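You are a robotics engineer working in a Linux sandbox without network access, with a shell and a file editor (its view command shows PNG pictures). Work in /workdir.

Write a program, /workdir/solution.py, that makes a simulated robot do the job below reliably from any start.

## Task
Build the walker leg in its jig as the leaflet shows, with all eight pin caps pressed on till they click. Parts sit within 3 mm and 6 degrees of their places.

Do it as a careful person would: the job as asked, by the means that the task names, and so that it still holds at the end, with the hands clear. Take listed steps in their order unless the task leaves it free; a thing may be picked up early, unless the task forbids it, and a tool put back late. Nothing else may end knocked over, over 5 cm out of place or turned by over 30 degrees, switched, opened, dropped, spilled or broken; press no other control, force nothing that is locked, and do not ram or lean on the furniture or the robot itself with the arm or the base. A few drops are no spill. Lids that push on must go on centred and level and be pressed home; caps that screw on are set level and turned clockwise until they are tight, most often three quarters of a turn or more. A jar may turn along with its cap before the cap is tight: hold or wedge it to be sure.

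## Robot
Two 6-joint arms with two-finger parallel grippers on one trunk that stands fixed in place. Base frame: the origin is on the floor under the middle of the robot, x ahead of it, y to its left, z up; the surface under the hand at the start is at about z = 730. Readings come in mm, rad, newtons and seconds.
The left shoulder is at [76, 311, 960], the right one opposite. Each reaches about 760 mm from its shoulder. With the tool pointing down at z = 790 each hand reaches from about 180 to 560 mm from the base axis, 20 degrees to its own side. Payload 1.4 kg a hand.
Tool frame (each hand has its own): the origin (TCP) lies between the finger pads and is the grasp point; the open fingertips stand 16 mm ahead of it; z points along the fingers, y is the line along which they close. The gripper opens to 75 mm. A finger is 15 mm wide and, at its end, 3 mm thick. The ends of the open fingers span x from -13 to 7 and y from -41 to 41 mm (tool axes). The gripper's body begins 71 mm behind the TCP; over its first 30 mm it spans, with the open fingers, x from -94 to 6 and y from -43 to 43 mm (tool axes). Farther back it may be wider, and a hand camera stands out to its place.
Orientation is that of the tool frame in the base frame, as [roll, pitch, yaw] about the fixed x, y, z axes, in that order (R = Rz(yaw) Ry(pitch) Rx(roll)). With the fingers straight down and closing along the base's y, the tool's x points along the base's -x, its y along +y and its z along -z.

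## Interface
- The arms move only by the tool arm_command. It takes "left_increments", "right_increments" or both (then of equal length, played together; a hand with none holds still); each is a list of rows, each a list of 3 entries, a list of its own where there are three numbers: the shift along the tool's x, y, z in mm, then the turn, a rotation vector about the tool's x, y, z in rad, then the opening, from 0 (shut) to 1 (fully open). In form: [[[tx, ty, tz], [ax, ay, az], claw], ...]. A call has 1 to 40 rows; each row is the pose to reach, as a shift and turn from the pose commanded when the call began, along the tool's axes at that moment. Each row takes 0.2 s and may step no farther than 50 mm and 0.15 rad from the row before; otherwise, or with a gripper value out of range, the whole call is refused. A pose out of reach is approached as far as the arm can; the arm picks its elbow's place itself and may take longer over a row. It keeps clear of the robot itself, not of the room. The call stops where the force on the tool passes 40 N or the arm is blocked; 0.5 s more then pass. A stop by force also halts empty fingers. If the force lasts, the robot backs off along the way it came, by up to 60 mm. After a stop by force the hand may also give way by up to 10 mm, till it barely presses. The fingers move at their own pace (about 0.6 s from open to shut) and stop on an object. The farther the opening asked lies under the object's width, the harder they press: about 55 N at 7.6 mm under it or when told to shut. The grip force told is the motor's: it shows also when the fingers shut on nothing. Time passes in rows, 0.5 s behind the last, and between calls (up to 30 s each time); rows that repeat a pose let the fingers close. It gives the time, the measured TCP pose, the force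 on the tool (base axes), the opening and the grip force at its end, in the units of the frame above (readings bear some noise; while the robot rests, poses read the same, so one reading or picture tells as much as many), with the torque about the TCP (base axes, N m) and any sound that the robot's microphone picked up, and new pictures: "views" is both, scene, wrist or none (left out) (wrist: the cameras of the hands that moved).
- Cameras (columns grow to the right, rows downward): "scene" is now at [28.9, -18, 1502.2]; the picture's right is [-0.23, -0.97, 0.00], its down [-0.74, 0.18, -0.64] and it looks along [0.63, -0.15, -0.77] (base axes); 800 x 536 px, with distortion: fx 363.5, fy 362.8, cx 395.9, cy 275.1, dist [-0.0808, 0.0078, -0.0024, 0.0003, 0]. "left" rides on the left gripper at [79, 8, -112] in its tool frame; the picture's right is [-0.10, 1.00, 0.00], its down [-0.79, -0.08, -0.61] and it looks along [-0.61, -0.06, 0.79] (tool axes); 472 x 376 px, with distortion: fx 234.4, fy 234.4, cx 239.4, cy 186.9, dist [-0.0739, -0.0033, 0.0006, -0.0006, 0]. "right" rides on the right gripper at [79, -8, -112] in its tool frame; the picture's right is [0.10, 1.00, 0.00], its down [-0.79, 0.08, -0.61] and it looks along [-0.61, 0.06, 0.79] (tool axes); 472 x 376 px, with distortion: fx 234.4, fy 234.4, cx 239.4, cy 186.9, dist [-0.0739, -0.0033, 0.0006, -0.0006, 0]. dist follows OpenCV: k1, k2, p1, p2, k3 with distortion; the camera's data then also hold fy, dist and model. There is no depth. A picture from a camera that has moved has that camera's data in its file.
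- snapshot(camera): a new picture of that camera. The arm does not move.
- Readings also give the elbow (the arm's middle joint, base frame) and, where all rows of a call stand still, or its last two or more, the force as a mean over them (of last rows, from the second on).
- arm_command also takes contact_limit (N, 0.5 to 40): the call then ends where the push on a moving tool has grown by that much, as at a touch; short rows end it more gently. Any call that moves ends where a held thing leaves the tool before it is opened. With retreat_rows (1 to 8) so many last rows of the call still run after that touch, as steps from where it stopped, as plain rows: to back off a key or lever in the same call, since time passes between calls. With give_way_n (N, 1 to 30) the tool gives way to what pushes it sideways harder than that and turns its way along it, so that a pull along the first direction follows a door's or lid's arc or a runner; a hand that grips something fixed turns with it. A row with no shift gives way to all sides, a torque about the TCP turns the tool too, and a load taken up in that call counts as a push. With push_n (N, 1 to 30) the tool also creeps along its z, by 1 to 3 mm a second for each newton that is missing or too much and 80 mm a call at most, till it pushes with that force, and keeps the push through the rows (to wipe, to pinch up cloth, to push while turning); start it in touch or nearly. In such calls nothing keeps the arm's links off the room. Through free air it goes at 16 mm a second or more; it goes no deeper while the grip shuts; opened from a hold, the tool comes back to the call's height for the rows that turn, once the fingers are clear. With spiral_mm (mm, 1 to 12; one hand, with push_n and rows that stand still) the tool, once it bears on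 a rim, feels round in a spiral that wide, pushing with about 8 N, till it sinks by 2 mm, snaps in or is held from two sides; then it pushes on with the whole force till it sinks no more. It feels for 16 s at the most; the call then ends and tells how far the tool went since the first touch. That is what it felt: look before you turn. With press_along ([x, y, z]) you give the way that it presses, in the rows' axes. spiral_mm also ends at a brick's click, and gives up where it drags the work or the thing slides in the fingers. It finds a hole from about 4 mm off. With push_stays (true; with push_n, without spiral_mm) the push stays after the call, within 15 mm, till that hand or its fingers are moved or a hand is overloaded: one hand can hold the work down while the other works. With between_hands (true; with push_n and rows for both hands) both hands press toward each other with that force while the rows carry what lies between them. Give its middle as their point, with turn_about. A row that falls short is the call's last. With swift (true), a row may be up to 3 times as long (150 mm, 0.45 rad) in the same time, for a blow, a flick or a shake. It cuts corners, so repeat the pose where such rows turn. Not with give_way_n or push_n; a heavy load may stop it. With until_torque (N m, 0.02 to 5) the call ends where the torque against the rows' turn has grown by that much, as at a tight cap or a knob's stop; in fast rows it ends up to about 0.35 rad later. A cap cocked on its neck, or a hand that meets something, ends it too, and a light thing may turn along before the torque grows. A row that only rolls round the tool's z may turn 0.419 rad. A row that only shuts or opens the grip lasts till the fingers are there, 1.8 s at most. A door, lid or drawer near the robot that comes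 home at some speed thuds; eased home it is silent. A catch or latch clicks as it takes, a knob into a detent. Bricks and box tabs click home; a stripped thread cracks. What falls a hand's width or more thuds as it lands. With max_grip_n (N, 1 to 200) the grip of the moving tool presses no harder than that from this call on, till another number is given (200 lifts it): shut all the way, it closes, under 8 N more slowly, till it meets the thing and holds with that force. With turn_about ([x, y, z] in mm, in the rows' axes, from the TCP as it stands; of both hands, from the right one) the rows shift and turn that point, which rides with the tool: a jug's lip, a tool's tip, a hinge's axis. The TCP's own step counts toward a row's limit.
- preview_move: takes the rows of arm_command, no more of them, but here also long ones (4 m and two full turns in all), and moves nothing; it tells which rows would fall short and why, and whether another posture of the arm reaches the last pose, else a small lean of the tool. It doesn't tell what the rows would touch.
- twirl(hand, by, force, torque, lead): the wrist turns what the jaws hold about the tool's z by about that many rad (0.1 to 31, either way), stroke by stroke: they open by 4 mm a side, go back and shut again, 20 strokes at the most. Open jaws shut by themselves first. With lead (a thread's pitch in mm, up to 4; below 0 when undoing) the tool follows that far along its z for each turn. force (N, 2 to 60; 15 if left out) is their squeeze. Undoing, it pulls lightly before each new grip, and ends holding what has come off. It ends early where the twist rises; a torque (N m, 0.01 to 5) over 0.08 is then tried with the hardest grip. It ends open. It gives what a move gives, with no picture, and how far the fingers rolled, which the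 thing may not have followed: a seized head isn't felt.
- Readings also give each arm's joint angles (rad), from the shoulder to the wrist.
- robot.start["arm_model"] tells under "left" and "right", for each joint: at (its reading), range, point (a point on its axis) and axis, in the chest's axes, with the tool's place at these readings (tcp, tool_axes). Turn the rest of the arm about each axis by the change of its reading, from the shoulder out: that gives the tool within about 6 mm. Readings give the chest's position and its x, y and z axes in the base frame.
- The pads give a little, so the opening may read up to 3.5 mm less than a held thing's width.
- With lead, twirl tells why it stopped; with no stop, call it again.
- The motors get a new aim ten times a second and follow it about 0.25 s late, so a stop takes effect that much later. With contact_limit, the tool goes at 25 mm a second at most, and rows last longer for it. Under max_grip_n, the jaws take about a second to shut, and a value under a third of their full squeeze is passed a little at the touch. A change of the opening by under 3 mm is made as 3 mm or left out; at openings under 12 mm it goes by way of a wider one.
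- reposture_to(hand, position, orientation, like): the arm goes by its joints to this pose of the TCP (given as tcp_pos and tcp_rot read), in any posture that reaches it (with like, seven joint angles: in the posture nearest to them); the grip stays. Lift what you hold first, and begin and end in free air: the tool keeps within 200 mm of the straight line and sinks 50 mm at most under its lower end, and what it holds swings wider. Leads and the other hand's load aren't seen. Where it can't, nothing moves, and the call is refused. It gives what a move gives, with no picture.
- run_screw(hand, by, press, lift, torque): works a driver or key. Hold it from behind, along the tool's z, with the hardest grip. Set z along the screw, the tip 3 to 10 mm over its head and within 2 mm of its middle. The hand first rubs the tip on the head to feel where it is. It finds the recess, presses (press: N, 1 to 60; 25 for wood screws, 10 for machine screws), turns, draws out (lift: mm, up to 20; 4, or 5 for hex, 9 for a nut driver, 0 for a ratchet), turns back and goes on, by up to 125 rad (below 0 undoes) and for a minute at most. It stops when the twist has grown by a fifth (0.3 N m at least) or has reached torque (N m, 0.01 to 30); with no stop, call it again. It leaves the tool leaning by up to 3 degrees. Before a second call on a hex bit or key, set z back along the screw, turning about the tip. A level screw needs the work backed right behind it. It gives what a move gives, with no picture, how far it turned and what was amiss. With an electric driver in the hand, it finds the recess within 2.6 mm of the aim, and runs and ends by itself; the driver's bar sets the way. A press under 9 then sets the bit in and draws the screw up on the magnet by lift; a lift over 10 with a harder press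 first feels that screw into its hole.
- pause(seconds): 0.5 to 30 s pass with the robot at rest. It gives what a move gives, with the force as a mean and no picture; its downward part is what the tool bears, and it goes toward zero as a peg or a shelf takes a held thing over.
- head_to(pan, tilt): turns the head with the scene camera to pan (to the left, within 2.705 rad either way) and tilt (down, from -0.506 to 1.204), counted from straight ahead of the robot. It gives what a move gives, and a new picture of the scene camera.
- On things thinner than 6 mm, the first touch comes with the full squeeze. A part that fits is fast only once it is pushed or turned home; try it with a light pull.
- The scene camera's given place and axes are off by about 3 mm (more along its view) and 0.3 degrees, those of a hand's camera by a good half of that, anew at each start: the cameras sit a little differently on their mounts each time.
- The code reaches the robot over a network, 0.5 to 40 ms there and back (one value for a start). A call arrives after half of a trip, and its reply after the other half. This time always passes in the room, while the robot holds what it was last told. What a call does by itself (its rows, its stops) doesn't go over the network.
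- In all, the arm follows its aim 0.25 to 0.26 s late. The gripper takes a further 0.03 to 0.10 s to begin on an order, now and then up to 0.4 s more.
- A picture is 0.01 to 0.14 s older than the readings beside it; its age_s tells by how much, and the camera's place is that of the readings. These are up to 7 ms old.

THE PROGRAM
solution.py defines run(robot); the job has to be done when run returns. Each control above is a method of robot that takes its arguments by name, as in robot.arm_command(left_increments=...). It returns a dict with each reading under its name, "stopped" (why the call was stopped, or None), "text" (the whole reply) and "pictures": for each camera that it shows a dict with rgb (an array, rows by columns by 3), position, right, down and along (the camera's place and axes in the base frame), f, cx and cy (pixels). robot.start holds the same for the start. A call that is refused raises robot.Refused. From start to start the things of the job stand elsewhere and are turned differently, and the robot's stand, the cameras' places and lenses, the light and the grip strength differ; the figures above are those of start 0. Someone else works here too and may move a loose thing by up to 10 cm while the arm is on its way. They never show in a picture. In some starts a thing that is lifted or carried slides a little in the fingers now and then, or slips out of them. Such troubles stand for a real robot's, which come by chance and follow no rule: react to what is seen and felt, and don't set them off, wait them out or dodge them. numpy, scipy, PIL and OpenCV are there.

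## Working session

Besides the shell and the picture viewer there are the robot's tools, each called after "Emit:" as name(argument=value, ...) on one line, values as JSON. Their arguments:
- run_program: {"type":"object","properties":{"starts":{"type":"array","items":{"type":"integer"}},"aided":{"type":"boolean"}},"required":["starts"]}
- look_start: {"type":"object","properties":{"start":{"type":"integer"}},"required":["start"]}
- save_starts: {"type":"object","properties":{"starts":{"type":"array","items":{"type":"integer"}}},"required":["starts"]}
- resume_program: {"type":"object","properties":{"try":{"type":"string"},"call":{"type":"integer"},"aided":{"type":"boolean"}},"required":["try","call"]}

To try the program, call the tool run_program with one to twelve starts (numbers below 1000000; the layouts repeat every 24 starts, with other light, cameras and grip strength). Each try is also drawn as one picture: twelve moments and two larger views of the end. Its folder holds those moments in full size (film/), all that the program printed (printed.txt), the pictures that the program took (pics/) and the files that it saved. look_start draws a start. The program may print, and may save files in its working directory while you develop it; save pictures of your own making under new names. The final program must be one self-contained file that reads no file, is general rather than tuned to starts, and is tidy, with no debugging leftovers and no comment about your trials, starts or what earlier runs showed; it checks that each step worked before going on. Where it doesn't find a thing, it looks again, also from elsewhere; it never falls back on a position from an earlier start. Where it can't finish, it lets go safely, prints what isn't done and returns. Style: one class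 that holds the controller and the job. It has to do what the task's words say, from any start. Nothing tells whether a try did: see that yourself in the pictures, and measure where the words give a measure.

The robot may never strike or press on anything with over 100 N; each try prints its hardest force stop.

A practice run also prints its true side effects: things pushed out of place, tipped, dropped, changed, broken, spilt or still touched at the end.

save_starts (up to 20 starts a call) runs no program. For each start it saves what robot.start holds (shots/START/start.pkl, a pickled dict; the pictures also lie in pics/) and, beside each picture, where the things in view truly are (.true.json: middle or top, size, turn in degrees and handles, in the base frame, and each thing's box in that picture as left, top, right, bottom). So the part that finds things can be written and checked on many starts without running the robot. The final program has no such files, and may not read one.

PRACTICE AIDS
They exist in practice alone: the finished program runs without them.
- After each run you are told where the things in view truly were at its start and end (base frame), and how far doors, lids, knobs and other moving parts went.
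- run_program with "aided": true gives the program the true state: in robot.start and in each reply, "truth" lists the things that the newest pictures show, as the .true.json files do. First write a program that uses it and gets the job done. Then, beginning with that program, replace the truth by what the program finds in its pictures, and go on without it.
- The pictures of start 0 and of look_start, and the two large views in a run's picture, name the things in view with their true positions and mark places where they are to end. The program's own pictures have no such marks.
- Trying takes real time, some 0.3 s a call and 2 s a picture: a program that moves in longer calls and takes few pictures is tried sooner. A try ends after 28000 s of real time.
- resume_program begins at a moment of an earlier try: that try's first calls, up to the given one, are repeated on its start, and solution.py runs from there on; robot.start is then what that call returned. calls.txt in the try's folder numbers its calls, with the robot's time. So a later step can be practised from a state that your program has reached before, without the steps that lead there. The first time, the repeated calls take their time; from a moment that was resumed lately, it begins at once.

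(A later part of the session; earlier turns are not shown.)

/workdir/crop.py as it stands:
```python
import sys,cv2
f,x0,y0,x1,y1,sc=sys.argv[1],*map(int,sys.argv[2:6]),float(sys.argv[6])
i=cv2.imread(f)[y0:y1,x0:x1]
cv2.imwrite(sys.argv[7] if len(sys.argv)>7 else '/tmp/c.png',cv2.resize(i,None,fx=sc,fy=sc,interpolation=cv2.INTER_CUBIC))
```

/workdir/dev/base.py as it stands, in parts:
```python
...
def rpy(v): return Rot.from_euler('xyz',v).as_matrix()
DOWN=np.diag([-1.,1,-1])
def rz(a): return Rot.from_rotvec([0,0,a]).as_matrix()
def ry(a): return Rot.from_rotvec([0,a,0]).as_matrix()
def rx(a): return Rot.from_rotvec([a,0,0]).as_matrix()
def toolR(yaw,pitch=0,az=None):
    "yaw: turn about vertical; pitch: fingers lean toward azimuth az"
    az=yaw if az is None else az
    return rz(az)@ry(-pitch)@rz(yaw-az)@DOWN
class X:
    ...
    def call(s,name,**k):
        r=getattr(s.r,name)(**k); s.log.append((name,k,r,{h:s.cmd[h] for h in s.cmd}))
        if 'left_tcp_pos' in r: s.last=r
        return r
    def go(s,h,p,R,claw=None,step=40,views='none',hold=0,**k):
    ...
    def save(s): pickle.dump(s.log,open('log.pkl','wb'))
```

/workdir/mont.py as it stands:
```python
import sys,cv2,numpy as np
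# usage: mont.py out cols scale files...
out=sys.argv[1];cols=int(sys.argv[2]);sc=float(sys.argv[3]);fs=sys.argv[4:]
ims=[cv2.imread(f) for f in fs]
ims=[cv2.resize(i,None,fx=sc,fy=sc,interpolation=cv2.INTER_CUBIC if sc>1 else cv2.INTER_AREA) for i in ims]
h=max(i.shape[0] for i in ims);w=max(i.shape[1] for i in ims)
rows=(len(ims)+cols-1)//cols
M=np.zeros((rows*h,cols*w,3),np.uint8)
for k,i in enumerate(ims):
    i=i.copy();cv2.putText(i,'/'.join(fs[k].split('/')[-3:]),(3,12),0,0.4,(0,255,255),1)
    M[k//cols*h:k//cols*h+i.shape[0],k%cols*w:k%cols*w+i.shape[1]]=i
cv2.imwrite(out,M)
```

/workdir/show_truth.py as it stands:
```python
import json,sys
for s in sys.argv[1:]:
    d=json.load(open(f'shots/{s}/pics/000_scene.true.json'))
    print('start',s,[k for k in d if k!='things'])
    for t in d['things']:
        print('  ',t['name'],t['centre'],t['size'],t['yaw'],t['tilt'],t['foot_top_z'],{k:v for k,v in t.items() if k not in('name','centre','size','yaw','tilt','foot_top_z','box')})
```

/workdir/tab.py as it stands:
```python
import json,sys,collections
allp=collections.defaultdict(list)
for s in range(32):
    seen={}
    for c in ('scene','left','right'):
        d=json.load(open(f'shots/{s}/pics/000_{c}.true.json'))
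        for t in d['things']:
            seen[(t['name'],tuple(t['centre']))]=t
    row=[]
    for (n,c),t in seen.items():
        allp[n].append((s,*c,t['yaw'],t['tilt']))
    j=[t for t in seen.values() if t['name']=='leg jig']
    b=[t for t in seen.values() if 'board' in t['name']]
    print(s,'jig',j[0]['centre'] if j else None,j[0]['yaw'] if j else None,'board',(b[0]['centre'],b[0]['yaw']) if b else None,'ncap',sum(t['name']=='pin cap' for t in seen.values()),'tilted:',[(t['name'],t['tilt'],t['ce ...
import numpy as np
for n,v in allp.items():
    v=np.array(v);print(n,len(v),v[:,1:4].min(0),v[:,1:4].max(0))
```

View /tmp/c.png

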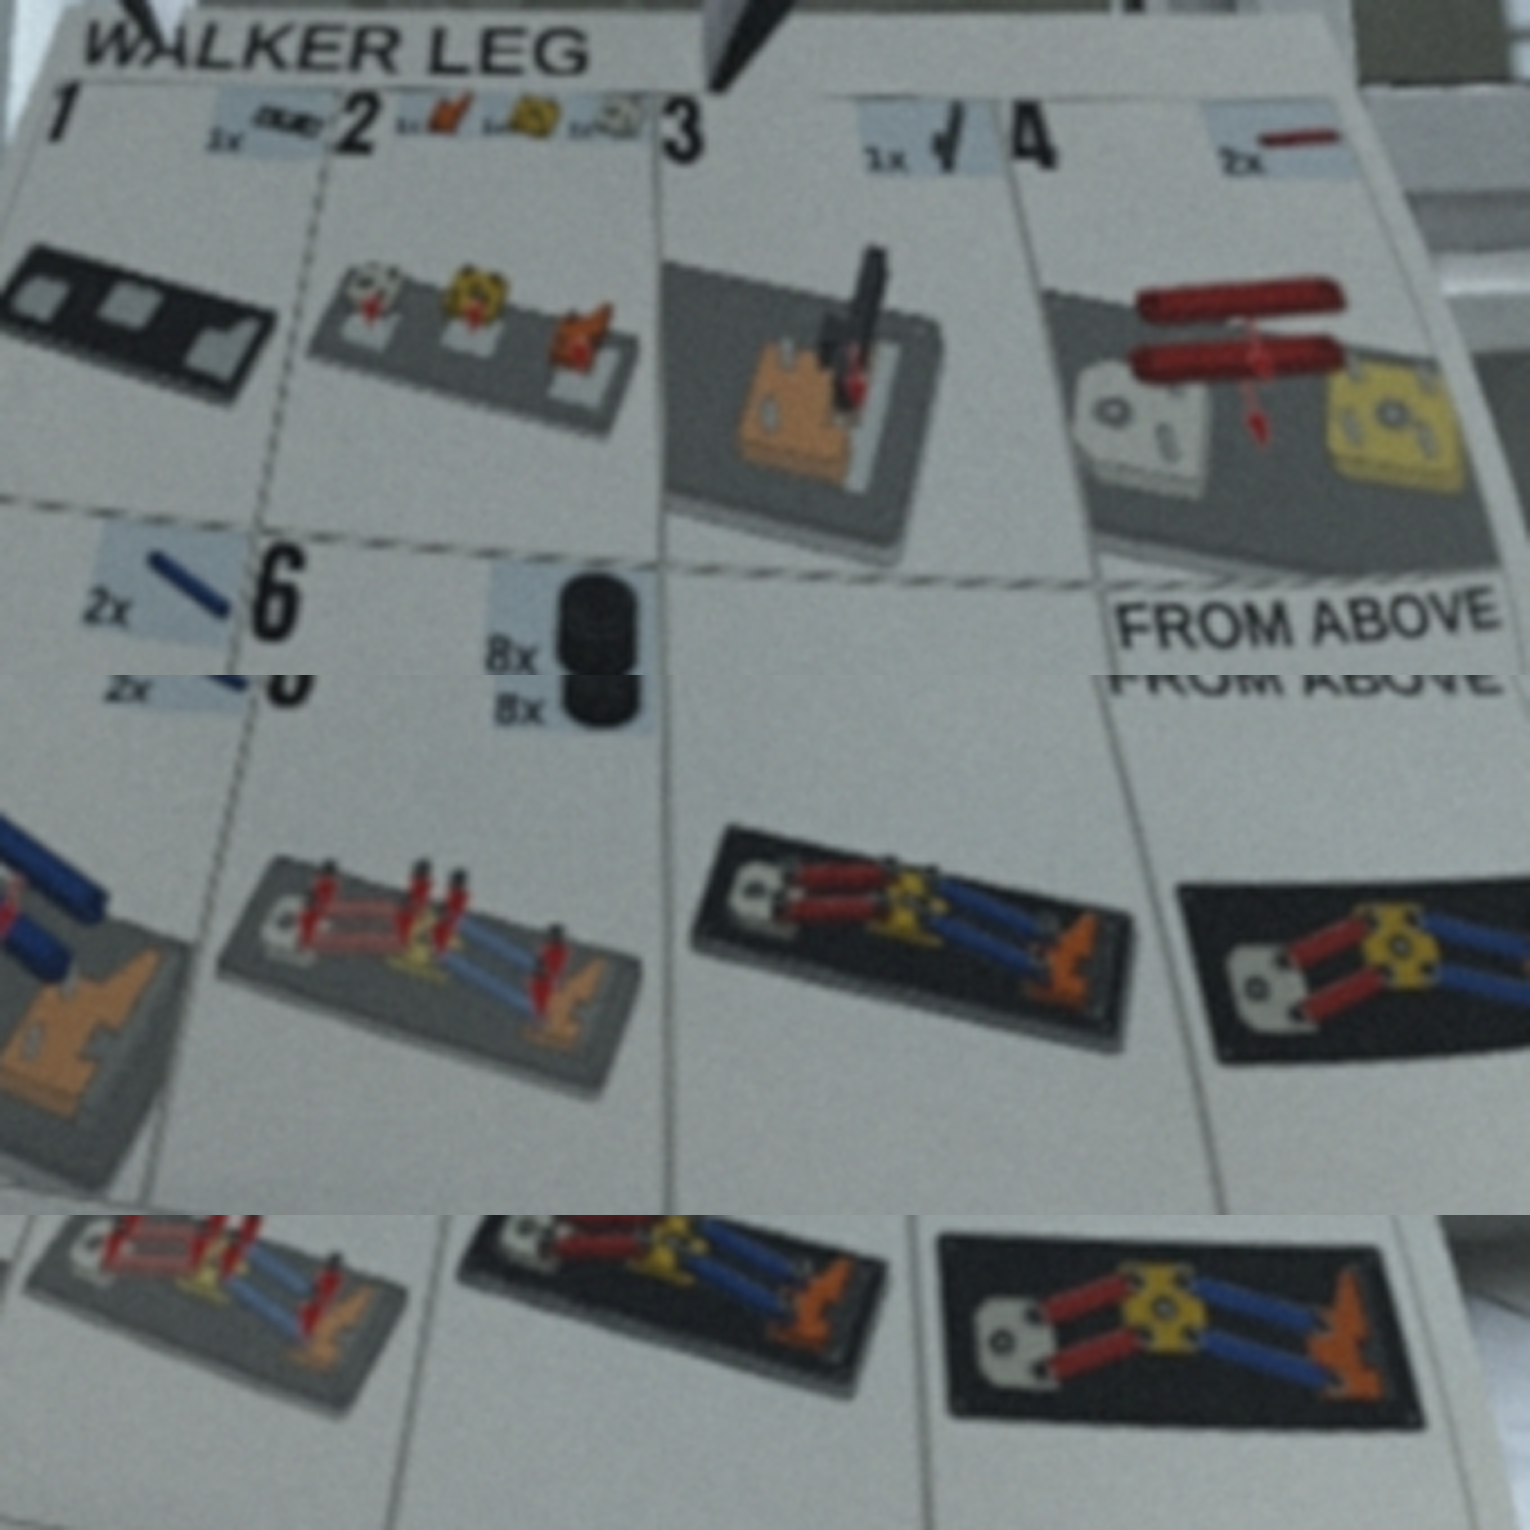

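```bash
cd /workdir
python3 - <<'E'
import pickle,numpy as np
from scipy.spatial.transform import Rotation as Rot
np.set_printoptions(suppress=True,precision=3,linewidth=150)
L=pickle.load(open('/workdir/runs/004_start0/log.pkl','rb'))
am=L[0][2]['arm_model']
def fk(m,q):
    R=np.eye(3);t=np.zeros(3)
    for i in range(7):
        a=np.array(m['axis'][i]);
        if not a.any():continue
        a=a/np.linalg.norm(a);p=np.array(m['point'][i])
        Ri=Rot.from_rotvec(a*(q[i]-m['at'][i])).as_matrix()
        t=R@(p-Ri@p)+t;R=R@Ri
    return R@np.array(m['tcp'])+t+[0,0,960],R@np.array(m['tool_axes']).T
for e in L:
    r=e[2]
    if 'left_tcp_pos' not in r: continue
    for h in('left','right'):
        p,R=fk(am[h],r[h+'_joint angles'])
        print(h,p-r[h+'_tcp_pos'],np.degrees(Rot.from_matrix(R@Rot.from_euler('xyz',r[h+'_tcp_rot']).as_matrix().T).as_rotvec()),end='   ')
    print()
# zero config geometry
for s in (0,2,5):
  am=pickle.load(open(f'/workdir/shots/{s}/start.pkl','rb'))['arm_model']
  for h in('left','right'):
    m=am[h];q=[0,0,0,np.pi/2,0,np.pi/2,0]
    R=np.eye(3);t=np.zeros(3)
    print(h)
    for i in range(7):
        a=np.array(m['axis'][i]);
        if not a.any():continue
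        a=a/np.linalg.norm(a);p=np.array(m['point'][i])
        print('  ',i,R@p+t,R@a)
        Ri=Rot.from_rotvec(a*(q[i]-m['at'][i])).as_matrix()
        t=R@(p-Ri@p)+t;R=R@Ri
    print('  tcp',R@np.array(m['tcp'])+t,(R@np.array(m['tool_axes']).T).ravel())
  if s==2:break
r=L[1][2];print(r.keys()); print(r['truth'] if 'truth' in r else None); print({k:v for k,v in r['pictures']['left'].items() if k!='rgb'})
E
```

```text
left [ 0.104 -0.172  0.287] [-0.021  0.056  0.034]   right [ 0.182 -0.254  0.056] [ 0.025 -0.02  -0.033]   
left [ 0.133 -0.161  0.286] [ 0.007  0.048 -0.114]   right [ 0.107 -0.437  0.107] [ 0.042 -0.018 -0.034]   
left [-0.269 -0.361 -0.052] [-0.001  0.012 -0.005]   right [ 0.207 -0.237  0.107] [ 0.042 -0.018 -0.034]   
left [ 0.109  0.082 -0.459] [-0.024  0.081 -0.023]   right [ 0.207 -0.337  0.107] [ 0.042 -0.018 -0.034]   
left [-0.163  0.003 -0.356] [0.051 0.135 0.009]   right [ 0.107 -0.437  0.107] [ 0.042 -0.018 -0.034]   
left [ 0.211 -0.315  0.366] [ 0.017  0.022 -0.074]   right [ 0.007 -0.537  0.107] [-0.015 -0.017 -0.091]   
left [0.252 0.235 0.278] [ 0.001 -0.05   0.026]   right [ 0.107 -0.437  0.107] [-0.016 -0.074 -0.034]   
left [ 0.05  -0.016  0.152] [ 0.02  -0.047 -0.031]   right [ 0.107 -0.437  0.107] [-0.016 -0.074 -0.034]   
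left [ 0.487 -0.13   0.391] [ 0.004 -0.059 -0.013]   right [ 0.007 -0.437  0.107] [-0.016 -0.074 -0.034]   
left [ 0.345 -0.112  0.038] [-0.046 -0.046  0.039]   right [0.134 0.191 0.09 ] [-0.009  0.018 -0.009]   
left [ 0.445 -0.312  0.038] [-0.046 -0.046 -0.018]   right [-0.038  0.159 -0.082] [0.036 0.01  0.013]   
left [ 0.445 -0.212  0.038] [-0.046 -0.046  0.039]   right [ 0.724 -0.377  0.669] [ 0.037 -0.093 -0.088]   
left [-0.086 -0.133 -0.521] [-0.029  0.068 -0.018]   right [-0.198 -0.49  -0.723] [-0.058 -0.004 -0.069]   
left [ 0.014 -0.233 -0.521] [-0.029  0.068 -0.018]   right [-0.415  0.15  -1.045] [-0.109  0.202  0.079]   
left [ 0.014 -0.133 -0.521] [-0.029  0.068 -0.018]   right [ 0.002 -0.037  0.427] [ 0.008 -0.057 -0.007]   
left [ 0.062 -0.275 -0.421] [-0.029  0.068 -0.018]   right [0.362 0.209 0.317] [ 0.048 -0.062  0.061]   
left
   0 [ 60.  300.  -40.9] [ 0.  0. -1.]
   1 [ 79.973 300.019   0.   ] [0. 1. 0.]
   3 [ 80.009 300.015 264.046] [0. 1. 0.]
   4 [325.041 299.916 324.009] [ 0.  1. -0.]
   5 [399.058 300.    363.46 ] [0. 0. 1.]
   6 [434.354 299.95  323.934] [-1.  0.  0.]
  tcp [565.377 299.924 279.984] [-0.  0.  1. -0.  1. -0. -1. -0. -0.]
right
   0 [  60.  -300.   -40.9] [0. 0. 1.]
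   1 [  80.066 -299.99     0.   ] [0. 1. 0.]
   3 [  80.007 -300.015  263.966] [0. 1. 0.]
   4 [ 325.031 -300.005  323.934] [ 0.  1. -0.]
   5 [ 398.958 -299.986  363.462] [-0.  0. -1.]
   6 [ 434.34  -300.008  323.902] [ 1. -0. -0.]
  tcp [ 565.271 -300.003  279.928] [-0.  0.  1.  0.  1. -0. -1.  0. -0.]
left
   0 [ 60.  300.  -40.9] [ 0.  0. -1.]
   1 [ 80.026 299.957   0.   ] [-0.  1.  0.]
   3 [ 79.947 299.97  263.982] [-0.  1.  0.]
   4 [325.018 299.937 324.017] [-0.  1.  0.]
   5 [399.067 299.997 363.469] [-0. -0.  1.]
   6 [434.321 300.031 323.98 ] [-1.  0. -0.]
  tcp [565.328 299.963 279.992] [ 0.  0.  1. -0.  1. -0. -1. -0.  0.]
right
   0 [  60.  -300.   -40.9] [0. 0. 1.]
   1 [  79.99  -300.008    0.   ] [0. 1. 0.]
   3 [  79.981 -299.971  264.039] [ 0.  1. -0.]
   4 [ 325.012 -300.011  324.004] [0. 1. 0.]
   5 [ 399.063 -299.937  363.504] [-0. -0. -1.]
   6 [ 434.327 -299.95   323.988] [ 1. -0. -0.]
  tcp [ 565.318 -299.992  279.913] [-0.  0.  1. -0.  1. -0. -1. -0. -0.]
dict_keys(['stopped', 'text', 't', 'left_tcp_pos', 'left_tcp_rot', 'left_contact_force', 'left_moment', 'left_gripper_width', 'left_grasp_force', 'left_joint angles', 'left_elbow', 'right_tcp_pos', 'right_tcp_rot', 'right_contact_force', 'right_moment', 'right_gripper_width', 'right_grasp_force', 'right_joint angles', 'right_elbow', "left joints allow a turn about the tool's z of", 'chest position', 'chest axes', 'head pan, tilt', 'truth', 'pictures'])
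[{'name': 'leg jig', 'centre': [442.0, -42.0, 751.0], 'size': [300.0, 118.0, 18.0], 'yaw': -90.0, 'tilt': 0, 'foot_top_z': [742.0, 760.0]}, {'name': 'hip block', 'centre': [335.0, 77.0, 758.0], 'size': [49.0, 54.0, 32.0], 'yaw': 4.0, 'tilt': 0, 'foot_top_z': [742.0, 774.0]}, {'name': 'knee block', 'centre': [649.0, 297.0, 756.0], 'size': [52.0, 54.0, 32.0], 'yaw': 85.0, 'tilt': 24, 'foot_top_z': [729.0, 782.0]}, {'name': 'foot block', 'centre': [628.0, 142.0, 758.0], 'size': [40.0, 79.0, 32.0], 'yaw': 134.0, 'tilt': 0, 'foot_top_z': [742.0, 774.0]}, {'name': 'foot sole', 'centre': [527.0, 194.0, 750.0], 'size': [18.0, 84.0, 16.0], 'yaw': 15.0, 'tilt': 0, 'foot_top_z': [742.0, 758.0]}, {'name': 'thigh link', 'centre': [377.0, 289.0, 746.0], 'size': [89.0, 14.0, 8.0], 'yaw': -168.0, 'tilt': 0, 'foot_top_z': [742.0, 750.0]}, {'name': 'thigh link', 'centre': [464.0, 197.0, 746.0], 'size': [89.0, 14.0, 8.0], 'yaw': -92.0, 'tilt': 0, 'foot_top_z': [742.0, 750.0]}, {'name': 'shin link', 'centre': [380.0, 201.0, 746.0], 'size': [104.0, 14.0, 8.0], 'yaw': -140.0, 'tilt': 0, 'foot_top_z': [742.0, 750.0]}, {'name': 'shin link', 'centre': [571.0, -203.0, 746.0], 'size': [104.0, 14.0, 8.0], 'yaw': -116.0, 'tilt': 0, 'foot_top_z': [742.0, 750.0]}, {'name': 'pin cap', 'centre': [525.0, -125.0, 748.0], 'size': [14.0, 14.0, 12.0], 'yaw': 178.0, 'tilt': 0, 'foot_top_z': [742.0, 754.0]}, {'name': 'pin cap', 'centre': [494.0, -234.0, 748.0], 'size': [14.0, 14.0, 12.0], 'yaw': -1.0, 'tilt': 0, 'foot_top_z': [742.0, 754.0]}, {'name': 'pin cap', 'centre': [527.0, 84.0, 748.0], 'size': [14.0, 14.0, 12.0], 'yaw': 103.0, 'tilt': 0, 'foot_top_z': [742.0, 754.0]}, {'name': 'pin cap', 'centre': [580.0, -287.0, 748.0], 'size': [14.0, 14.0, 12.0], 'yaw': 31.0, 'tilt': 0, 'foot_top_z': [742.0, 754.0]},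 {'name': 'pin cap', 'centre': [591.0, -331.0, 748.0], 'size': [14.0, 14.0, 12.0], 'yaw': 89.0, 'tilt': 0, 'foot_top_z': [742.0, 754.0]}, {'name': 'pin cap', 'centre': [547.0, 2.0, 748.0], 'size': [14.0, 14.0, 12.0], 'yaw': 53.0, 'tilt': 0, 'foot_top_z': [742.0, 754.0]}, {'name': 'pin cap', 'centre': [504.0, -316.0, 748.0], 'size': [14.0, 14.0, 12.0], 'yaw': 107.0, 'tilt': 0, 'foot_top_z': [742.0, 754.0]}]
{'position': array([ 298. ,  289.7, 1036.5]), 'right': array([0.382, 0.924, 0.019]), 'down': array([ 0.53 , -0.236,  0.815]), 'along': array([ 0.757, -0.301, -0.58 ]), 'f': 234.4, 'cx': 239.4, 'cy': 186.9, 'fy': 234.4, 'dist': array([-0.074, -0.003,  0.001, -0.001,  0.   ]), 'model': 'radial', 'age_s': 0.023}
```

```bash
cd /workdir; cat >> dev/base.py <<'E'
LIM=np.array([[-2.583,3.019],[-1.535,2.059],[0.035,3.054],[-1.535,1.535],[0.035,3.106],[-2.059,2.059]])
def ik(h,p,R):
    "six joint angles (as read, without the dummy) or None"
    s=1 if h=='left' else -1
    W=np.array(p,float)-166.3*R[:,2]-44*R[:,0]-[60,300*s,960]
    az=np.arctan2(W[1],W[0]); Rl=rz(-az)@R
    z=Rl[:,2]; side=np.arcsin(np.clip(z[1],-1,1)); phi=np.arctan2(-z[2],z[0])
    R5=ry(phi)@rz(side); x=R5.T@Rl[:,0]
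    roll=np.arctan2(x[1],-x[2])
    a=np.hypot(W[0],W[1])-20-74*np.cos(phi); b=W[2]+74*np.sin(phi)
    L1,L2=264,np.hypot(245,60); d=np.hypot(a,b)
    if d>L1+L2-1 or d<60: return None
    q2=np.arctan2(a,b)-np.arccos((L1*L1+d*d-L2*L2)/(2*L1*d))
    q3=np.pi-np.arccos((L1*L1+L2*L2-d*d)/(2*L1*L2))+np.arctan2(60,245)
    return np.array([-s*az,q2,q3,phi-q2-q3+np.pi/2,np.pi/2+s*side,-s*roll])
def margin(h,p,R):
    q=ik(h,p,R)
    if q is None: return -1
    return min((q-LIM[:,0]).min(),(LIM[:,1]-q).min(),q[2]-0.45)
CAM={'left':np.array([79,8,-112.]),'right':np.array([79,-8,-112.])}
def view_pose(h,target,R,dist,ang):
    "tool pose so that the target is seen ang rad from tool z toward -x"
    d=np.array([-np.sin(ang),0,np.cos(ang)])
    return np.array(target)-R@(CAM[h]+dist*d)
E
python3 - <<'E'
exec(open('/workdir/dev/base.py').read())
np.set_printoptions(suppress=True,precision=3,linewidth=150)
L=pickle.load(open('/workdir/runs/004_start0/log.pkl','rb'))
for e in L[0:15:3]:
    r=e[2]
    for h in('left','right'):
        print(ik(h,r[h+'_tcp_pos'],rpy(r[h+'_tcp_rot']))-np.delete(r[h+'_joint angles'],2))
# reach map: min pitch for radial distance, z=765
for yaw in (0,45,90):
  print('yaw',yaw,[(r,next((p for p in range(0,80,2) if margin('left',[60+r,300,765],toolR(np.radians(yaw),np.radians(p),0))>0.05),None)) for r in range(150,720,30)])
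for z in (760,800,850,900,950):
  print('z',z,[(r,next((p for p in range(-60,80,2) if margin('left',[60+r,300,z],toolR(0,np.radians(p),0))>0.05),None)) for r in range(120,720,40)])
E
```

```text
[-0.    -0.001  0.002 -0.002 -0.    -0.001]
[ 0.001 -0.001  0.001 -0.     0.001  0.   ]
[ 0.001 -0.001  0.001 -0.001  0.001 -0.   ]
[ 0.001 -0.001  0.002 -0.001  0.001  0.001]
[ 0.001  0.    -0.     0.001 -0.     0.   ]
[0.001 0.    0.001 0.001 0.    0.001]
[ 0.    -0.     0.001  0.001  0.    -0.001]
[-0.001 -0.001  0.001 -0.001 -0.    -0.001]
[ 0.    -0.001 -0.001  0.001  0.001  0.   ]
[ 0.    -0.    -0.003  0.003 -0.001  0.   ]
yaw 0 [(150, 0), (180, 0), (210, 0), (240, 0), (270, 0), (300, 0), (330, 0), (360, 0), (390, 0), (420, 0), (450, 0), (480, 0), (510, 6), (540, 14), (570, 20), (600, 28), (630, 36), (660, 44), (690, 52)]
yaw 45 [(150, 0), (180, 0), (210, 0), (240, 0), (270, 0), (300, 0), (330, 0), (360, 0), (390, 0), (420, 0), (450, 0), (480, 0), (510, 4), (540, 12), (570, 18), (600, 26), (630, 32), (660, 40), (690, 50)]
yaw 90 [(150, 0), (180, 0), (210, 0), (240, 0), (270, 0), (300, 0), (330, 0), (360, 0), (390, 0), (420, 0), (450, 0), (480, 0), (510, 0), (540, 4), (570, 10), (600, 18), (630, 26), (660, 34), (690, 42)]
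z 760 [(120, -60), (160, -60), (200, -60), (240, -50), (280, -42), (320, -34), (360, -26), (400, -20), (440, -10), (480, 0), (520, 10), (560, 18), (600, 28), (640, 38), (680, 48)]
z 800 [(120, -60), (160, -60), (200, -56), (240, -46), (280, -38), (320, -32), (360, -24), (400, -16), (440, -10), (480, 0), (520, 10), (560, 20), (600, 28), (640, 38), (680, 50)]
z 850 [(120, -60), (160, -56), (200, -48), (240, -40), (280, -32), (320, -26), (360, -20), (400, -12), (440, -6), (480, 4), (520, 12), (560, 22), (600, 32), (640, 40), (680, 50)]
z 900 [(120, -52), (160, -44), (200, -36), (240, -30), (280, -24), (320, -18), (360, -12), (400, -6), (440, 0), (480, 8), (520, 16), (560, 26), (600, 34), (640, 44), (680, 54)]
z 950 [(120, -26), (160, -24), (200, -22), (240, -18), (280, -14), (320, -10), (360, -6), (400, 0), (440, 6), (480, 12), (520, 22), (560, 30), (600, 38), (640, 48), (680, 56)]
```

```bash
cd /workdir; cat > dev/e2.py <<'E'
def park(x,h):
    s=1 if h=='left' else -1
    x.go(h,[250,s*480,980],toolR(0))
def run(robot):
    x=X(robot); rng=np.random.default_rng(1)
    try:
        park(x,'left');park(x,'right')
        r=x.call('snapshot',camera='scene')
        T=r['truth']
        jobs=[]
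        seen=set()
        for t in T:
            if t['name']=='leg jig':
                a=np.radians(t['yaw']);d=np.array([np.cos(a),np.sin(a),0]);c=np.array(t['centre'])
                for k in(-105,0,105): jobs.append((c+d*k+[0,0,9],6,(130,190)))
                jobs.append((c,6,(220,300)))
            elif t['name'] not in seen or t['tilt']>60:
                seen.add(t['name']); jobs.append((np.array(t['centre']),8 if 'block' in t['name'] or 'sole' in t['name'] else 4,(125,160)))
        for h in('left','right'):
            for c,n,dr in jobs:
                if (c[1]>-20)!=(h=='left'): continue
                P=[]
                for _ in range(3000):
                    az=np.arctan2(c[1]-(300 if h=='left' else -300),c[0]-60)
                    R=rz(az)@ry(-rng.uniform(-.6,.6))@rx(rng.uniform(-.5,.5))@rz(rng.uniform(-1.9,1.9))@DOWN
                    p=view_pose(h,c,R,rng.uniform(*dr),rng.uniform(.15,.45))
                    if p[2]>795 and margin(h,p,R)>0.08 and p[0]<620: P.append((p,R,(p+R@CAM[h]-c)/np.linalg.norm(p+R@CAM[h]-c)))
                if not P: continue
                S=[max(P,key=lambda a:a[2][2])]
                while len(S)<n: S.append(max(P,key=lambda a:min(np.linalg.norm(a[2]-b[2]) for b in S)))
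                S.sort(key=lambda a:ik(h,a[0],a[1])[5])
                for p,R,_ in S:
                    q=ik(h,p,R); up=p+[0,0,30]
                    e=Rot.from_matrix(R).as_euler('xyz')
                    if Rot.from_matrix(x.cmd[h][1].T@R).magnitude()>2:
                        x.go(h,(x.cmd[h][0]+p)/2+[0,0,40],rz(az)@DOWN)
                    x.go(h,p,R,views='wrist',hold=1)
            x.go(h,x.cmd[h][0]*[.8,1,1]+[0,0,80],toolR(0))
            park(x,h)
    finally: x.save()
E
cat dev/base.py dev/e2.py > solution.py
```

```text
(no output)
```

Emit:
run_program(starts=[14], aided=true)

```text
start 14: the program ran to its end; ended at 195 s after 86 calls; force stops 0; side effects: none; picture: runs/005_start14/film.png
truly, at the start (base frame, mm): leg jig middle [349.0, -21.0, 751.0], turned 89.0 degrees; hip block middle [395.0, 277.0, 758.0], turned 123.0 degrees; knee block middle [474.0, -45.0, 758.0], turned -155.0 degrees; foot block middle [479.0, 60.0, 758.0], turned -9.0 degrees; foot sole middle [549.0, -337.0, 750.0], turned -13.0 degrees; thigh link middle [445.0, 205.0, 746.0], turned 0.0 degrees; thigh link middle [548.0, 325.0, 741.0], turned 154.0 degrees; shin link middle [273.0, 220.0, 746.0], turned -112.0 degrees; shin link middle [604.0, -46.0, 734.0], turned 96.0 degrees; pin cap middle [492.0, -333.0, 748.0], turned -3.0 degrees; pin cap middle [441.0, -237.0, 748.0], turned 46.0 degrees; pin cap middle [600.0, -176.0, 736.0], turned -168.0 degrees; pin cap middle [532.0, -255.0, 748.0], turned -178.0 degrees; pin cap middle [603.0, -241.0, 736.0], turned -172.0 degrees; pin cap middle [417.0, -205.0, 748.0], turned 110.0 degrees; pin cap middle [425.0, -282.0, 748.0], turned 35.0 degrees
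truly, at the end (base frame, mm): leg jig middle [349.0, -21.0, 751.0], turned 89.0 degrees; hip block middle [395.0, 277.0, 758.0], turned 123.0 degrees; knee block middle [474.0, -45.0, 758.0], turned -155.0 degrees; foot block middle [479.0, 60.0, 758.0], turned -9.0 degrees; foot sole middle [549.0, -337.0, 750.0], turned -13.0 degrees; thigh link middle [445.0, 205.0, 746.0], turned 0.0 degrees; thigh link middle [548.0, 325.0, 741.0], turned 154.0 degrees; shin link middle [273.0, 220.0, 746.0], turned -112.0 degrees; shin link middle [604.0, -46.0, 734.0], turned 96.0 degrees; pin cap middle [492.0, -333.0, 748.0], turned -3.0 degrees; pin cap middle [441.0, -237.0, 748.0], turned 46.0 degrees; pin cap middle [600.0, -176.0, 736.0], turned -168.0 degrees; pin cap middle [532.0, -255.0, 748.0], turned -178.0 degrees; pin cap middle [603.0, -241.0, 736.0], turned -172.0 degrees; pin cap middle [417.0, -205.0, 748.0], turned 110.0 degrees; pin cap middle [425.0, -282.0, 748.0], turned 35.0 degrees
 to [437.9 -15.1 804.4] err [22.6 27.1  7.8] [ 4.6 -1.  -8.3] F [-4.7, -4.0, -2.5] w 74.9 None
65 right to [479.2  -8.5 798. ] err [-18.7  20.6  14.3] [-9.5 -7.4 52.2] F [-4.5, -3.7, -1.9] w 74.9 None
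66 right to [476.4 -28.9 798. ] err [-26.1   6.6  19. ] [-12.1   0.4  53.2] F [1.2, 0.7, 0.2] w 74.9 None
67 right to [470.8 -39.4 799.5] err [-15.1   5.1  19.1] [-11.7   0.5  53.3] F [2.7, 0.9, 0.3] w 74.9 None
68 right to [487.6 -35.9 798.3] err [-18.4  22.6  29.1] [-11.   -2.5  52.9] F [-9.2, -7.7, -2.2] w 74.9 None
69 right to [472.8 -36.5 795.8] err [-13.1  11.   26.2] [-11.2  -0.9  53.2] F [3.9, 3.3, 0.2] w 74.9 None
70 right to [489.8 -71.2 805.2] err [ 1.9 37.8 27.9] [-11.5  -0.3  53.4] F [-6.6, -5.7, -0.1] w 74.9 None
71 right to [ 518.5 -180.   843.1] err [ 17.  134.1  14.7] [-12.6 -21.7  14.8] F [-6.1, -4.0, -0.1] w 74.9 None
72 right to [ 547.3 -288.8  801. ] err [ 48.6 138.1  46.7] [-13.1 -19.8  15. ] F [1.1, 1.1, -1.1] w 74.9 None
73 right to [ 546.3 -322.8  795.1] err [ 57.7 139.4  56.7] [-13.2 -19.9  15.5] F [4.7, 2.1, -0.7] w 74.9 None
74 right to [ 557.1 -348.   803.5] err [ 60.2 146.3  65. ] [-12.8 -19.8  15.5] F [4.9, 0.5, -0.3] w 74.9 None
75 right to [ 586.3 -329.7  798. ] err [ 53.1 149.6  68.3] [-12.8 -19.5  15.5] F [-9.7, -2.2, -2.2] w 74.9 None
76 right to [ 561.5 -344.7  795.3] err [ 63.7 145.8  67. ] [-13.  -19.8  15.3] F [3.1, 0.5, 0.9] w 74.9 None
77 right to [ 562.6 -318.5  801.3] err [ 54.  143.8  65.3] [-12.4 -20.4  15. ] F [-1.8, -3.2, 0.1] w 74.9 None
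78 right to [ 559.9 -349.6  795.4] err [ 64.9 145.7  74.7] [-13.3 -20.6  15.3] F [-2.1, -1.5, 0.1] w 74.9 None
79 right to [ 541.1 -374.4  796.8] err [ 72.6 140.5  75.4] [-12.8 -20.9  15.3] F [-2.1, -0.5, -0.5] w 74.9 None
80 right to [ 521.6 -333.4  836.1] err [ 50.6 137.4  54.1] [-13.  -21.   14.8] F [-7.3, -1.7, -0.6] w 74.9 None
81 right to [ 502.  -292.5  795.3] err [ 57.  122.1  35.9] [-13.3 -20.   15. ] F [1.2, 0.6, -1.2] w 74.9 None
82 right to [ 506.  -332.2  802. ] err [ 62.4 130.   45.4] [-13.1 -19.7  15.4] F [-0.5, 0.3, -1.0] w 74.9 None
83 right to [ 498.9 -332.6  796.1] err [ 66.9 125.2  49.9] [-12.8 -20.5  15.3] F [-1.7, -0.1, 0.7] w 74.9 None
84 right to [ 491.3 -364.5  800.9] err [ 72.7 127.6  55.5] [-13.2 -20.4  15.4] F [-7.5, -2.5, -1.9] w 74.9 None
85 right to [ 393.  -364.5  880.9] err [ 54.1 109.2  15.2] [-12.9 -20.4  14.9] F [3.6, 0.9, 0.1] w 74.9 None
86 right to [ 250. -480.  980.] err [56.6 94.  -6.4] [-12.9 -20.5  15.2] F [4.2, -0.8, 1.1] w 74.9 None
```

```bash
cd /workdir; python3 - <<'E'
import pickle
L=pickle.load(open('/workdir/runs/005_start14/log.pkl','rb'))
base=set(L[1][2].keys())
for i,e in enumerate(L):
    r=e[2]
    ex=[l for l in r['text'].split('\n') if not any(l.startswith(k) for k in base)]
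    if ex and i>3: print(i,ex,[k for k in r if k not in base])
E
head -64 runs/005_start14/printed.txt | cut -c1-80 | awk 'NR%3==0'
```

```text
37 ["left hand out of reach, approached as far as the arm can: row 3 (row 3: the arm would meet the robot's body; short by 7.0 mm and 0.175 rad)"] ['left hand out of reach, approached as far as the arm can']
38 ["left hand out of reach, approached as far as the arm can: row 1 (row 1: the arm would meet the robot's body; short by 4.0 mm and 0.14 rad)"] ['left hand out of reach, approached as far as the arm can']
40 ['left hand out of reach, approached as far as the arm can: row 6 (row 6: joint 4 at its end (1 is at the shoulder); short by 11.0 mm and 0.0 rad)'] ['left hand out of reach, approached as far as the arm can']
41 ["right joints allow a turn about the tool's z of: [2.618, -1.571]"] ["right joints allow a turn about the tool's z of"]
42 ["right joints allow a turn about the tool's z of: [4.014, -0.175]"] ["right joints allow a turn about the tool's z of"]
43 ["right joints allow a turn about the tool's z of: [3.142, -1.047]"] ["right joints allow a turn about the tool's z of"]
44 ["right joints allow a turn about the tool's z of: [1.571, -2.618]"] ["right joints allow a turn about the tool's z of"]
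45 ["right joints allow a turn about the tool's z of: [1.571, -2.618]"] ["right joints allow a turn about the tool's z of"]
46 ["right joints allow a turn about the tool's z of: [0.524, -3.665]"] ["right joints allow a turn about the tool's z of"]
47 ["right joints allow a turn about the tool's z of: [0.0, -4.014]"] ["right joints allow a turn about the tool's z of"]
48 ["right joints allow a turn about the tool's z of: [2.094, -1.92]"] ["right joints allow a turn about the tool's z of"]
49 ["right joints allow a turn about the tool's z of: [1.047, 0.0]"] ["right joints allow a turn about the tool's z of"]
50 ["right joints allow a turn about the tool's z of: [2.967, -1.222]"] ["right joints allow a turn about the tool's z of"]
51 ["right joints allow a turn about the tool's z of: [2.443, -1.745]"] ["right joints allow a turn about the tool's z of"]
52 ["right joints allow a turn about the tool's z of: [1.745, -2.443]"] ["right joints allow a turn about the tool's z of"]
53 ["right joints allow a turn about the tool's z of: [0.873, -3.142]"] ["right joints allow a turn about the tool's z of"]
54 ["right joints allow a turn about the tool's z of: [0.175, -0.698]"] ["right joints allow a turn about the tool's z of"]
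55 ["right joints allow a turn about the tool's z of: [2.094, -1.92]"] ["right joints allow a turn about the tool's z of"]
56 ["right joints allow a turn about the tool's z of: [1.222, 0.0]"] ["right joints allow a turn about the tool's z of"]
57 ["right joints allow a turn about the tool's z of: [3.142, -1.047]"] ["right joints allow a turn about the tool's z of"]
58 ["right joints allow a turn about the tool's z of: [1.571, -2.618]"] ["right joints allow a turn about the tool's z of"]
59 ["right hand out of reach, approached as far as the arm can: row 5 (row 5: the arm would meet the robot's body; short by 22.0 mm and 0.122 rad)", "right joints allow a turn about the tool's z of: [1.047, -1.92]"] ['right hand out of reach, approached as far as the arm can', "right joints allow a turn about the tool's z of"]
60 ["right joints allow a turn about the tool's z of: [0.873, -3.316]"] ["right joints allow a turn about the tool's z of"]
61 ["right joints allow a turn about the tool's z of: [0.524, -3.665]"] ["right joints allow a turn about the tool's z of"]
62 ["right joints allow a turn about the tool's z of: [2.094, -2.094]"] ["right joints allow a turn about the tool's z of"]
63 ['right hand out of reach, approached as far as the arm can: row 13 (row 13: joint 4 at its end (1 is at the shoulder); short by 6.0 mm and 0.105 rad)', "right joints allow a turn about the tool's z of: [0.0, -0.175]"] ['right hand out of reach, approached as far as the arm can', "right joints allow a turn about the tool's z of"]
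64 ["right joints allow a turn about the tool's z of: [0.0, -0.349]"] ["right joints allow a turn about the tool's z of"]
65 ['right hand out of reach, approached as far as the arm can: row 1 (row 1: joint 4 at its end (1 is at the shoulder); short by 7.0 mm and 0.14 rad)', "right joints allow a turn about the tool's z of: [0.0, -0.349]"] ['right hand out of reach, approached as far as the arm can', "right joints allow a turn about the tool's z of"]
66 ["right joints allow a turn about the tool's z of: [0.349, -0.349]"] ["right joints allow a turn about the tool's z of"]
67 ["right joints allow a turn about the tool's z of: [3.142, -1.047]"] ["right joints allow a turn about the tool's z of"]
68 ["right joints allow a turn about the tool's z of: [0.175, -1.396]"] ["right joints allow a turn about the tool's z of"]
69 ["right joints allow a turn about the tool's z of: [2.094, -1.92]"] ["right joints allow a turn about the tool's z of"]
70 ["right joints allow a turn about the tool's z of: [1.047, -2.967]"] ["right joints allow a turn about the tool's z of"]
71 ["right hand out of reach, approached as far as the arm can: row 4 (row 4: the arm can't take that pose from this posture; short by 4.0 mm and 0.052 rad)", "right joints allow a turn about the tool's z of: [1.745, -0.175]"] ['right hand out of reach, approached as far as the arm can', "right joints allow a turn about the tool's z of"]
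72 ["right joints allow a turn about the tool's z of: [0.349, -0.524]"] ["right joints allow a turn about the tool's z of"]
73 ["right joints allow a turn about the tool's z of: [3.316, -0.698]"] ["right joints allow a turn about the tool's z of"]
74 ["right joints allow a turn about the tool's z of: [2.269, -1.745]"] ["right joints allow a turn about the tool's z of"]
75 ["right joints allow a turn about the tool's z of: [2.094, -1.92]"] ["right joints allow a turn about the tool's z of"]
76 ["right joints allow a turn about the tool's z of: [1.92, -2.269]"] ["right joints allow a turn about the tool's z of"]
77 ["right joints allow a turn about the tool's z of: [1.92, -2.269]"] ["right joints allow a turn about the tool's z of"]
78 ["right joints allow a turn about the tool's z of: [1.047, -3.142]"] ["right joints allow a turn about the tool's z of"]
79 ["right joints allow a turn about the tool's z of: [0.175, -1.222]"] ["right joints allow a turn about the tool's z of"]
80 ["right joints allow a turn about the tool's z of: [1.92, -2.094]"] ["right joints allow a turn about the tool's z of"]
81 ["right joints allow a turn about the tool's z of: [3.316, -0.873]"] ["right joints allow a turn about the tool's z of"]
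82 ["right joints allow a turn about the tool's z of: [2.269, -1.745]"] ["right joints allow a turn about the tool's z of"]
83 ["right joints allow a turn about the tool's z of: [1.222, -2.793]"] ["right joints allow a turn about the tool's z of"]
84 ["right joints allow a turn about the tool's z of: [0.0, -2.443]"] ["right joints allow a turn about the tool's z of"]
85 ["right joints allow a turn about the tool's z of: [2.094, -1.92]"] ["right joints allow a turn about the tool's z of"]
86 ["right joints allow a turn about the tool's z of: [2.793, -1.571]"] ["right joints allow a turn about the tool's z of"]
4 left to [311.4 287.6 934.2] err [-2.5  0.6 -1.2] [-0.2  0.5 -0.2] F [-2.1, 0.5
7 left to [348.8  55.1 803.4] err [1.6 0.9 2.1] [-0.5 -0.2  0.1] F [-1.9, 1.4, -
10 left to [364.2  77.6 797.9] err [-0.5 -0.1  2.2] [-0.2 -0.1 -0.2] F [-1.7, 2.
13 left to [404.2 272.  796.2] err [ 1.2 -0.6  1.1] [-0.  -0.5 -0.2] F [-3.2, -0
16 left to [416.9 245.  799.3] err [ 0.1 -0.2  0.8] [-0.3 -0.2 -0.1] F [-1.3, 0.
19 left to [403.9 293.  802.2] err [ 1.  -0.4  0.8] [ 0.3 -0.  -0.2] F [-0.7, -0
22 left to [455.9  15.6 798.7] err [ 0.6 -0.8  2.2] [-0.4 -0.  -0.2] F [-9.0, 8.
25 left to [527.9  52.8 796.9] err [ 3.  -2.1  6.1] [-0.5 -0.6 -0.3] F [-0.9, 0.
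28 left to [500.7  90.4 800.5] err [ 1.5 -1.7  3.4] [-0.  -0.7 -0.3] F [0.0, -0.
31 left to [491.9 188.6 796.7] err [-1.7 -1.1  0.4] [-0.   0.4 -0. ] F [-1.9, 0.
34 left to [350.6 210.8 836.2] err [ 1.9  0.6 -0.9] [ 0.1 -0.3  0.6] F [2.6, -0.
37 left to [291.9 189.7 797.4] err [-8.6 20.5 -1.3] [-20.4   8.7 -20.7] F [1.6, 
40 left to [250. 480. 980.] err [ 259.3 -231.   -44.3] [ -15.6  -11.8 -103.6] F 
43 right to [ 327.8 -142.9  796.8] err [ 0.4 -0.3 -0.1] [-0.   0.2 -0. ] F [4.1,
46 right to [ 325.3 -116.6  800.2] err [ 0.5 -1.3 -1.3] [-0.1  0.3 -0.3] F [1.9,
49 right to [337.9 -12.8 803.9] err [ 1.3 -0.2  1. ] [ 0.1 -0.3 -0.3] F [-7.0, -
52 right to [353.1 -11.8 798.3] err [ 0.7 -0.2  1.3] [ 0.5 -0.3  0.2] F [-4.7, -
55 right to [383.4 -39.8 863.4] err [0.9 1.7 2.6] [ 0.4 -0.9 -0.1] F [-1.0, -1.2
58 right to [302.5 -83.8 894.7] err [-0.4 -1.1 -2.4] [-0.1  0.3 -0. ] F [-1.6, -
61 right to [317.2  35.5 854.4] err [  4.6 -13.2  17.3] [3.5 4.3 4.7] F [-4.6, -
64 right to [437.9 -15.1 804.4] err [22.6 27.1  7.8] [ 4.6 -1.  -8.3] F [-4.7, -
```

```bash
cd /workdir; cat > dev/sheet.py <<'E'
import pickle,sys,cv2,numpy as np
# sheet.py run cols scale x0 y0 x1 y1 idx...
run=sys.argv[1];cols=int(sys.argv[2]);sc=float(sys.argv[3]);x0,y0,x1,y1=map(int,sys.argv[4:8])
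import glob
L=pickle.load(open(glob.glob(f'/workdir/runs/{run}*/log.pkl')[0],'rb'))
idx=[]
for a in sys.argv[8:]:
    if '-' in a: b,c=a.split('-');idx+=range(int(b),int(c)+1)
    else: idx.append(int(a))
ims=[]
for i in idx:
    if i>=len(L):break
    for c,p in (L[i][2].get('pictures') or {}).items():
        im=p['rgb'][y0:y1,x0:x1,::-1].copy()
        im=cv2.resize(im,None,fx=sc,fy=sc,interpolation=cv2.INTER_CUBIC if sc>1 else cv2.INTER_AREA)
        cv2.putText(im,f'{i}{c[0]}',(3,14),0,0.5,(0,255,255),1);ims.append(im)
h=max(i.shape[0] for i in ims);w=max(i.shape[1] for i in ims)
M=np.zeros(((len(ims)+cols-1)//cols*h,cols*w,3),np.uint8)
for k,i in enumerate(ims): M[k//cols*h:k//cols*h+i.shape[0],k%cols*w:k%cols*w+i.shape[1]]=i
cv2.imwrite('/tmp/m.png',M)
E
python3 dev/sheet.py 005 5 1.3 120 0 360 200 5-33
```

```text
(no output)
```

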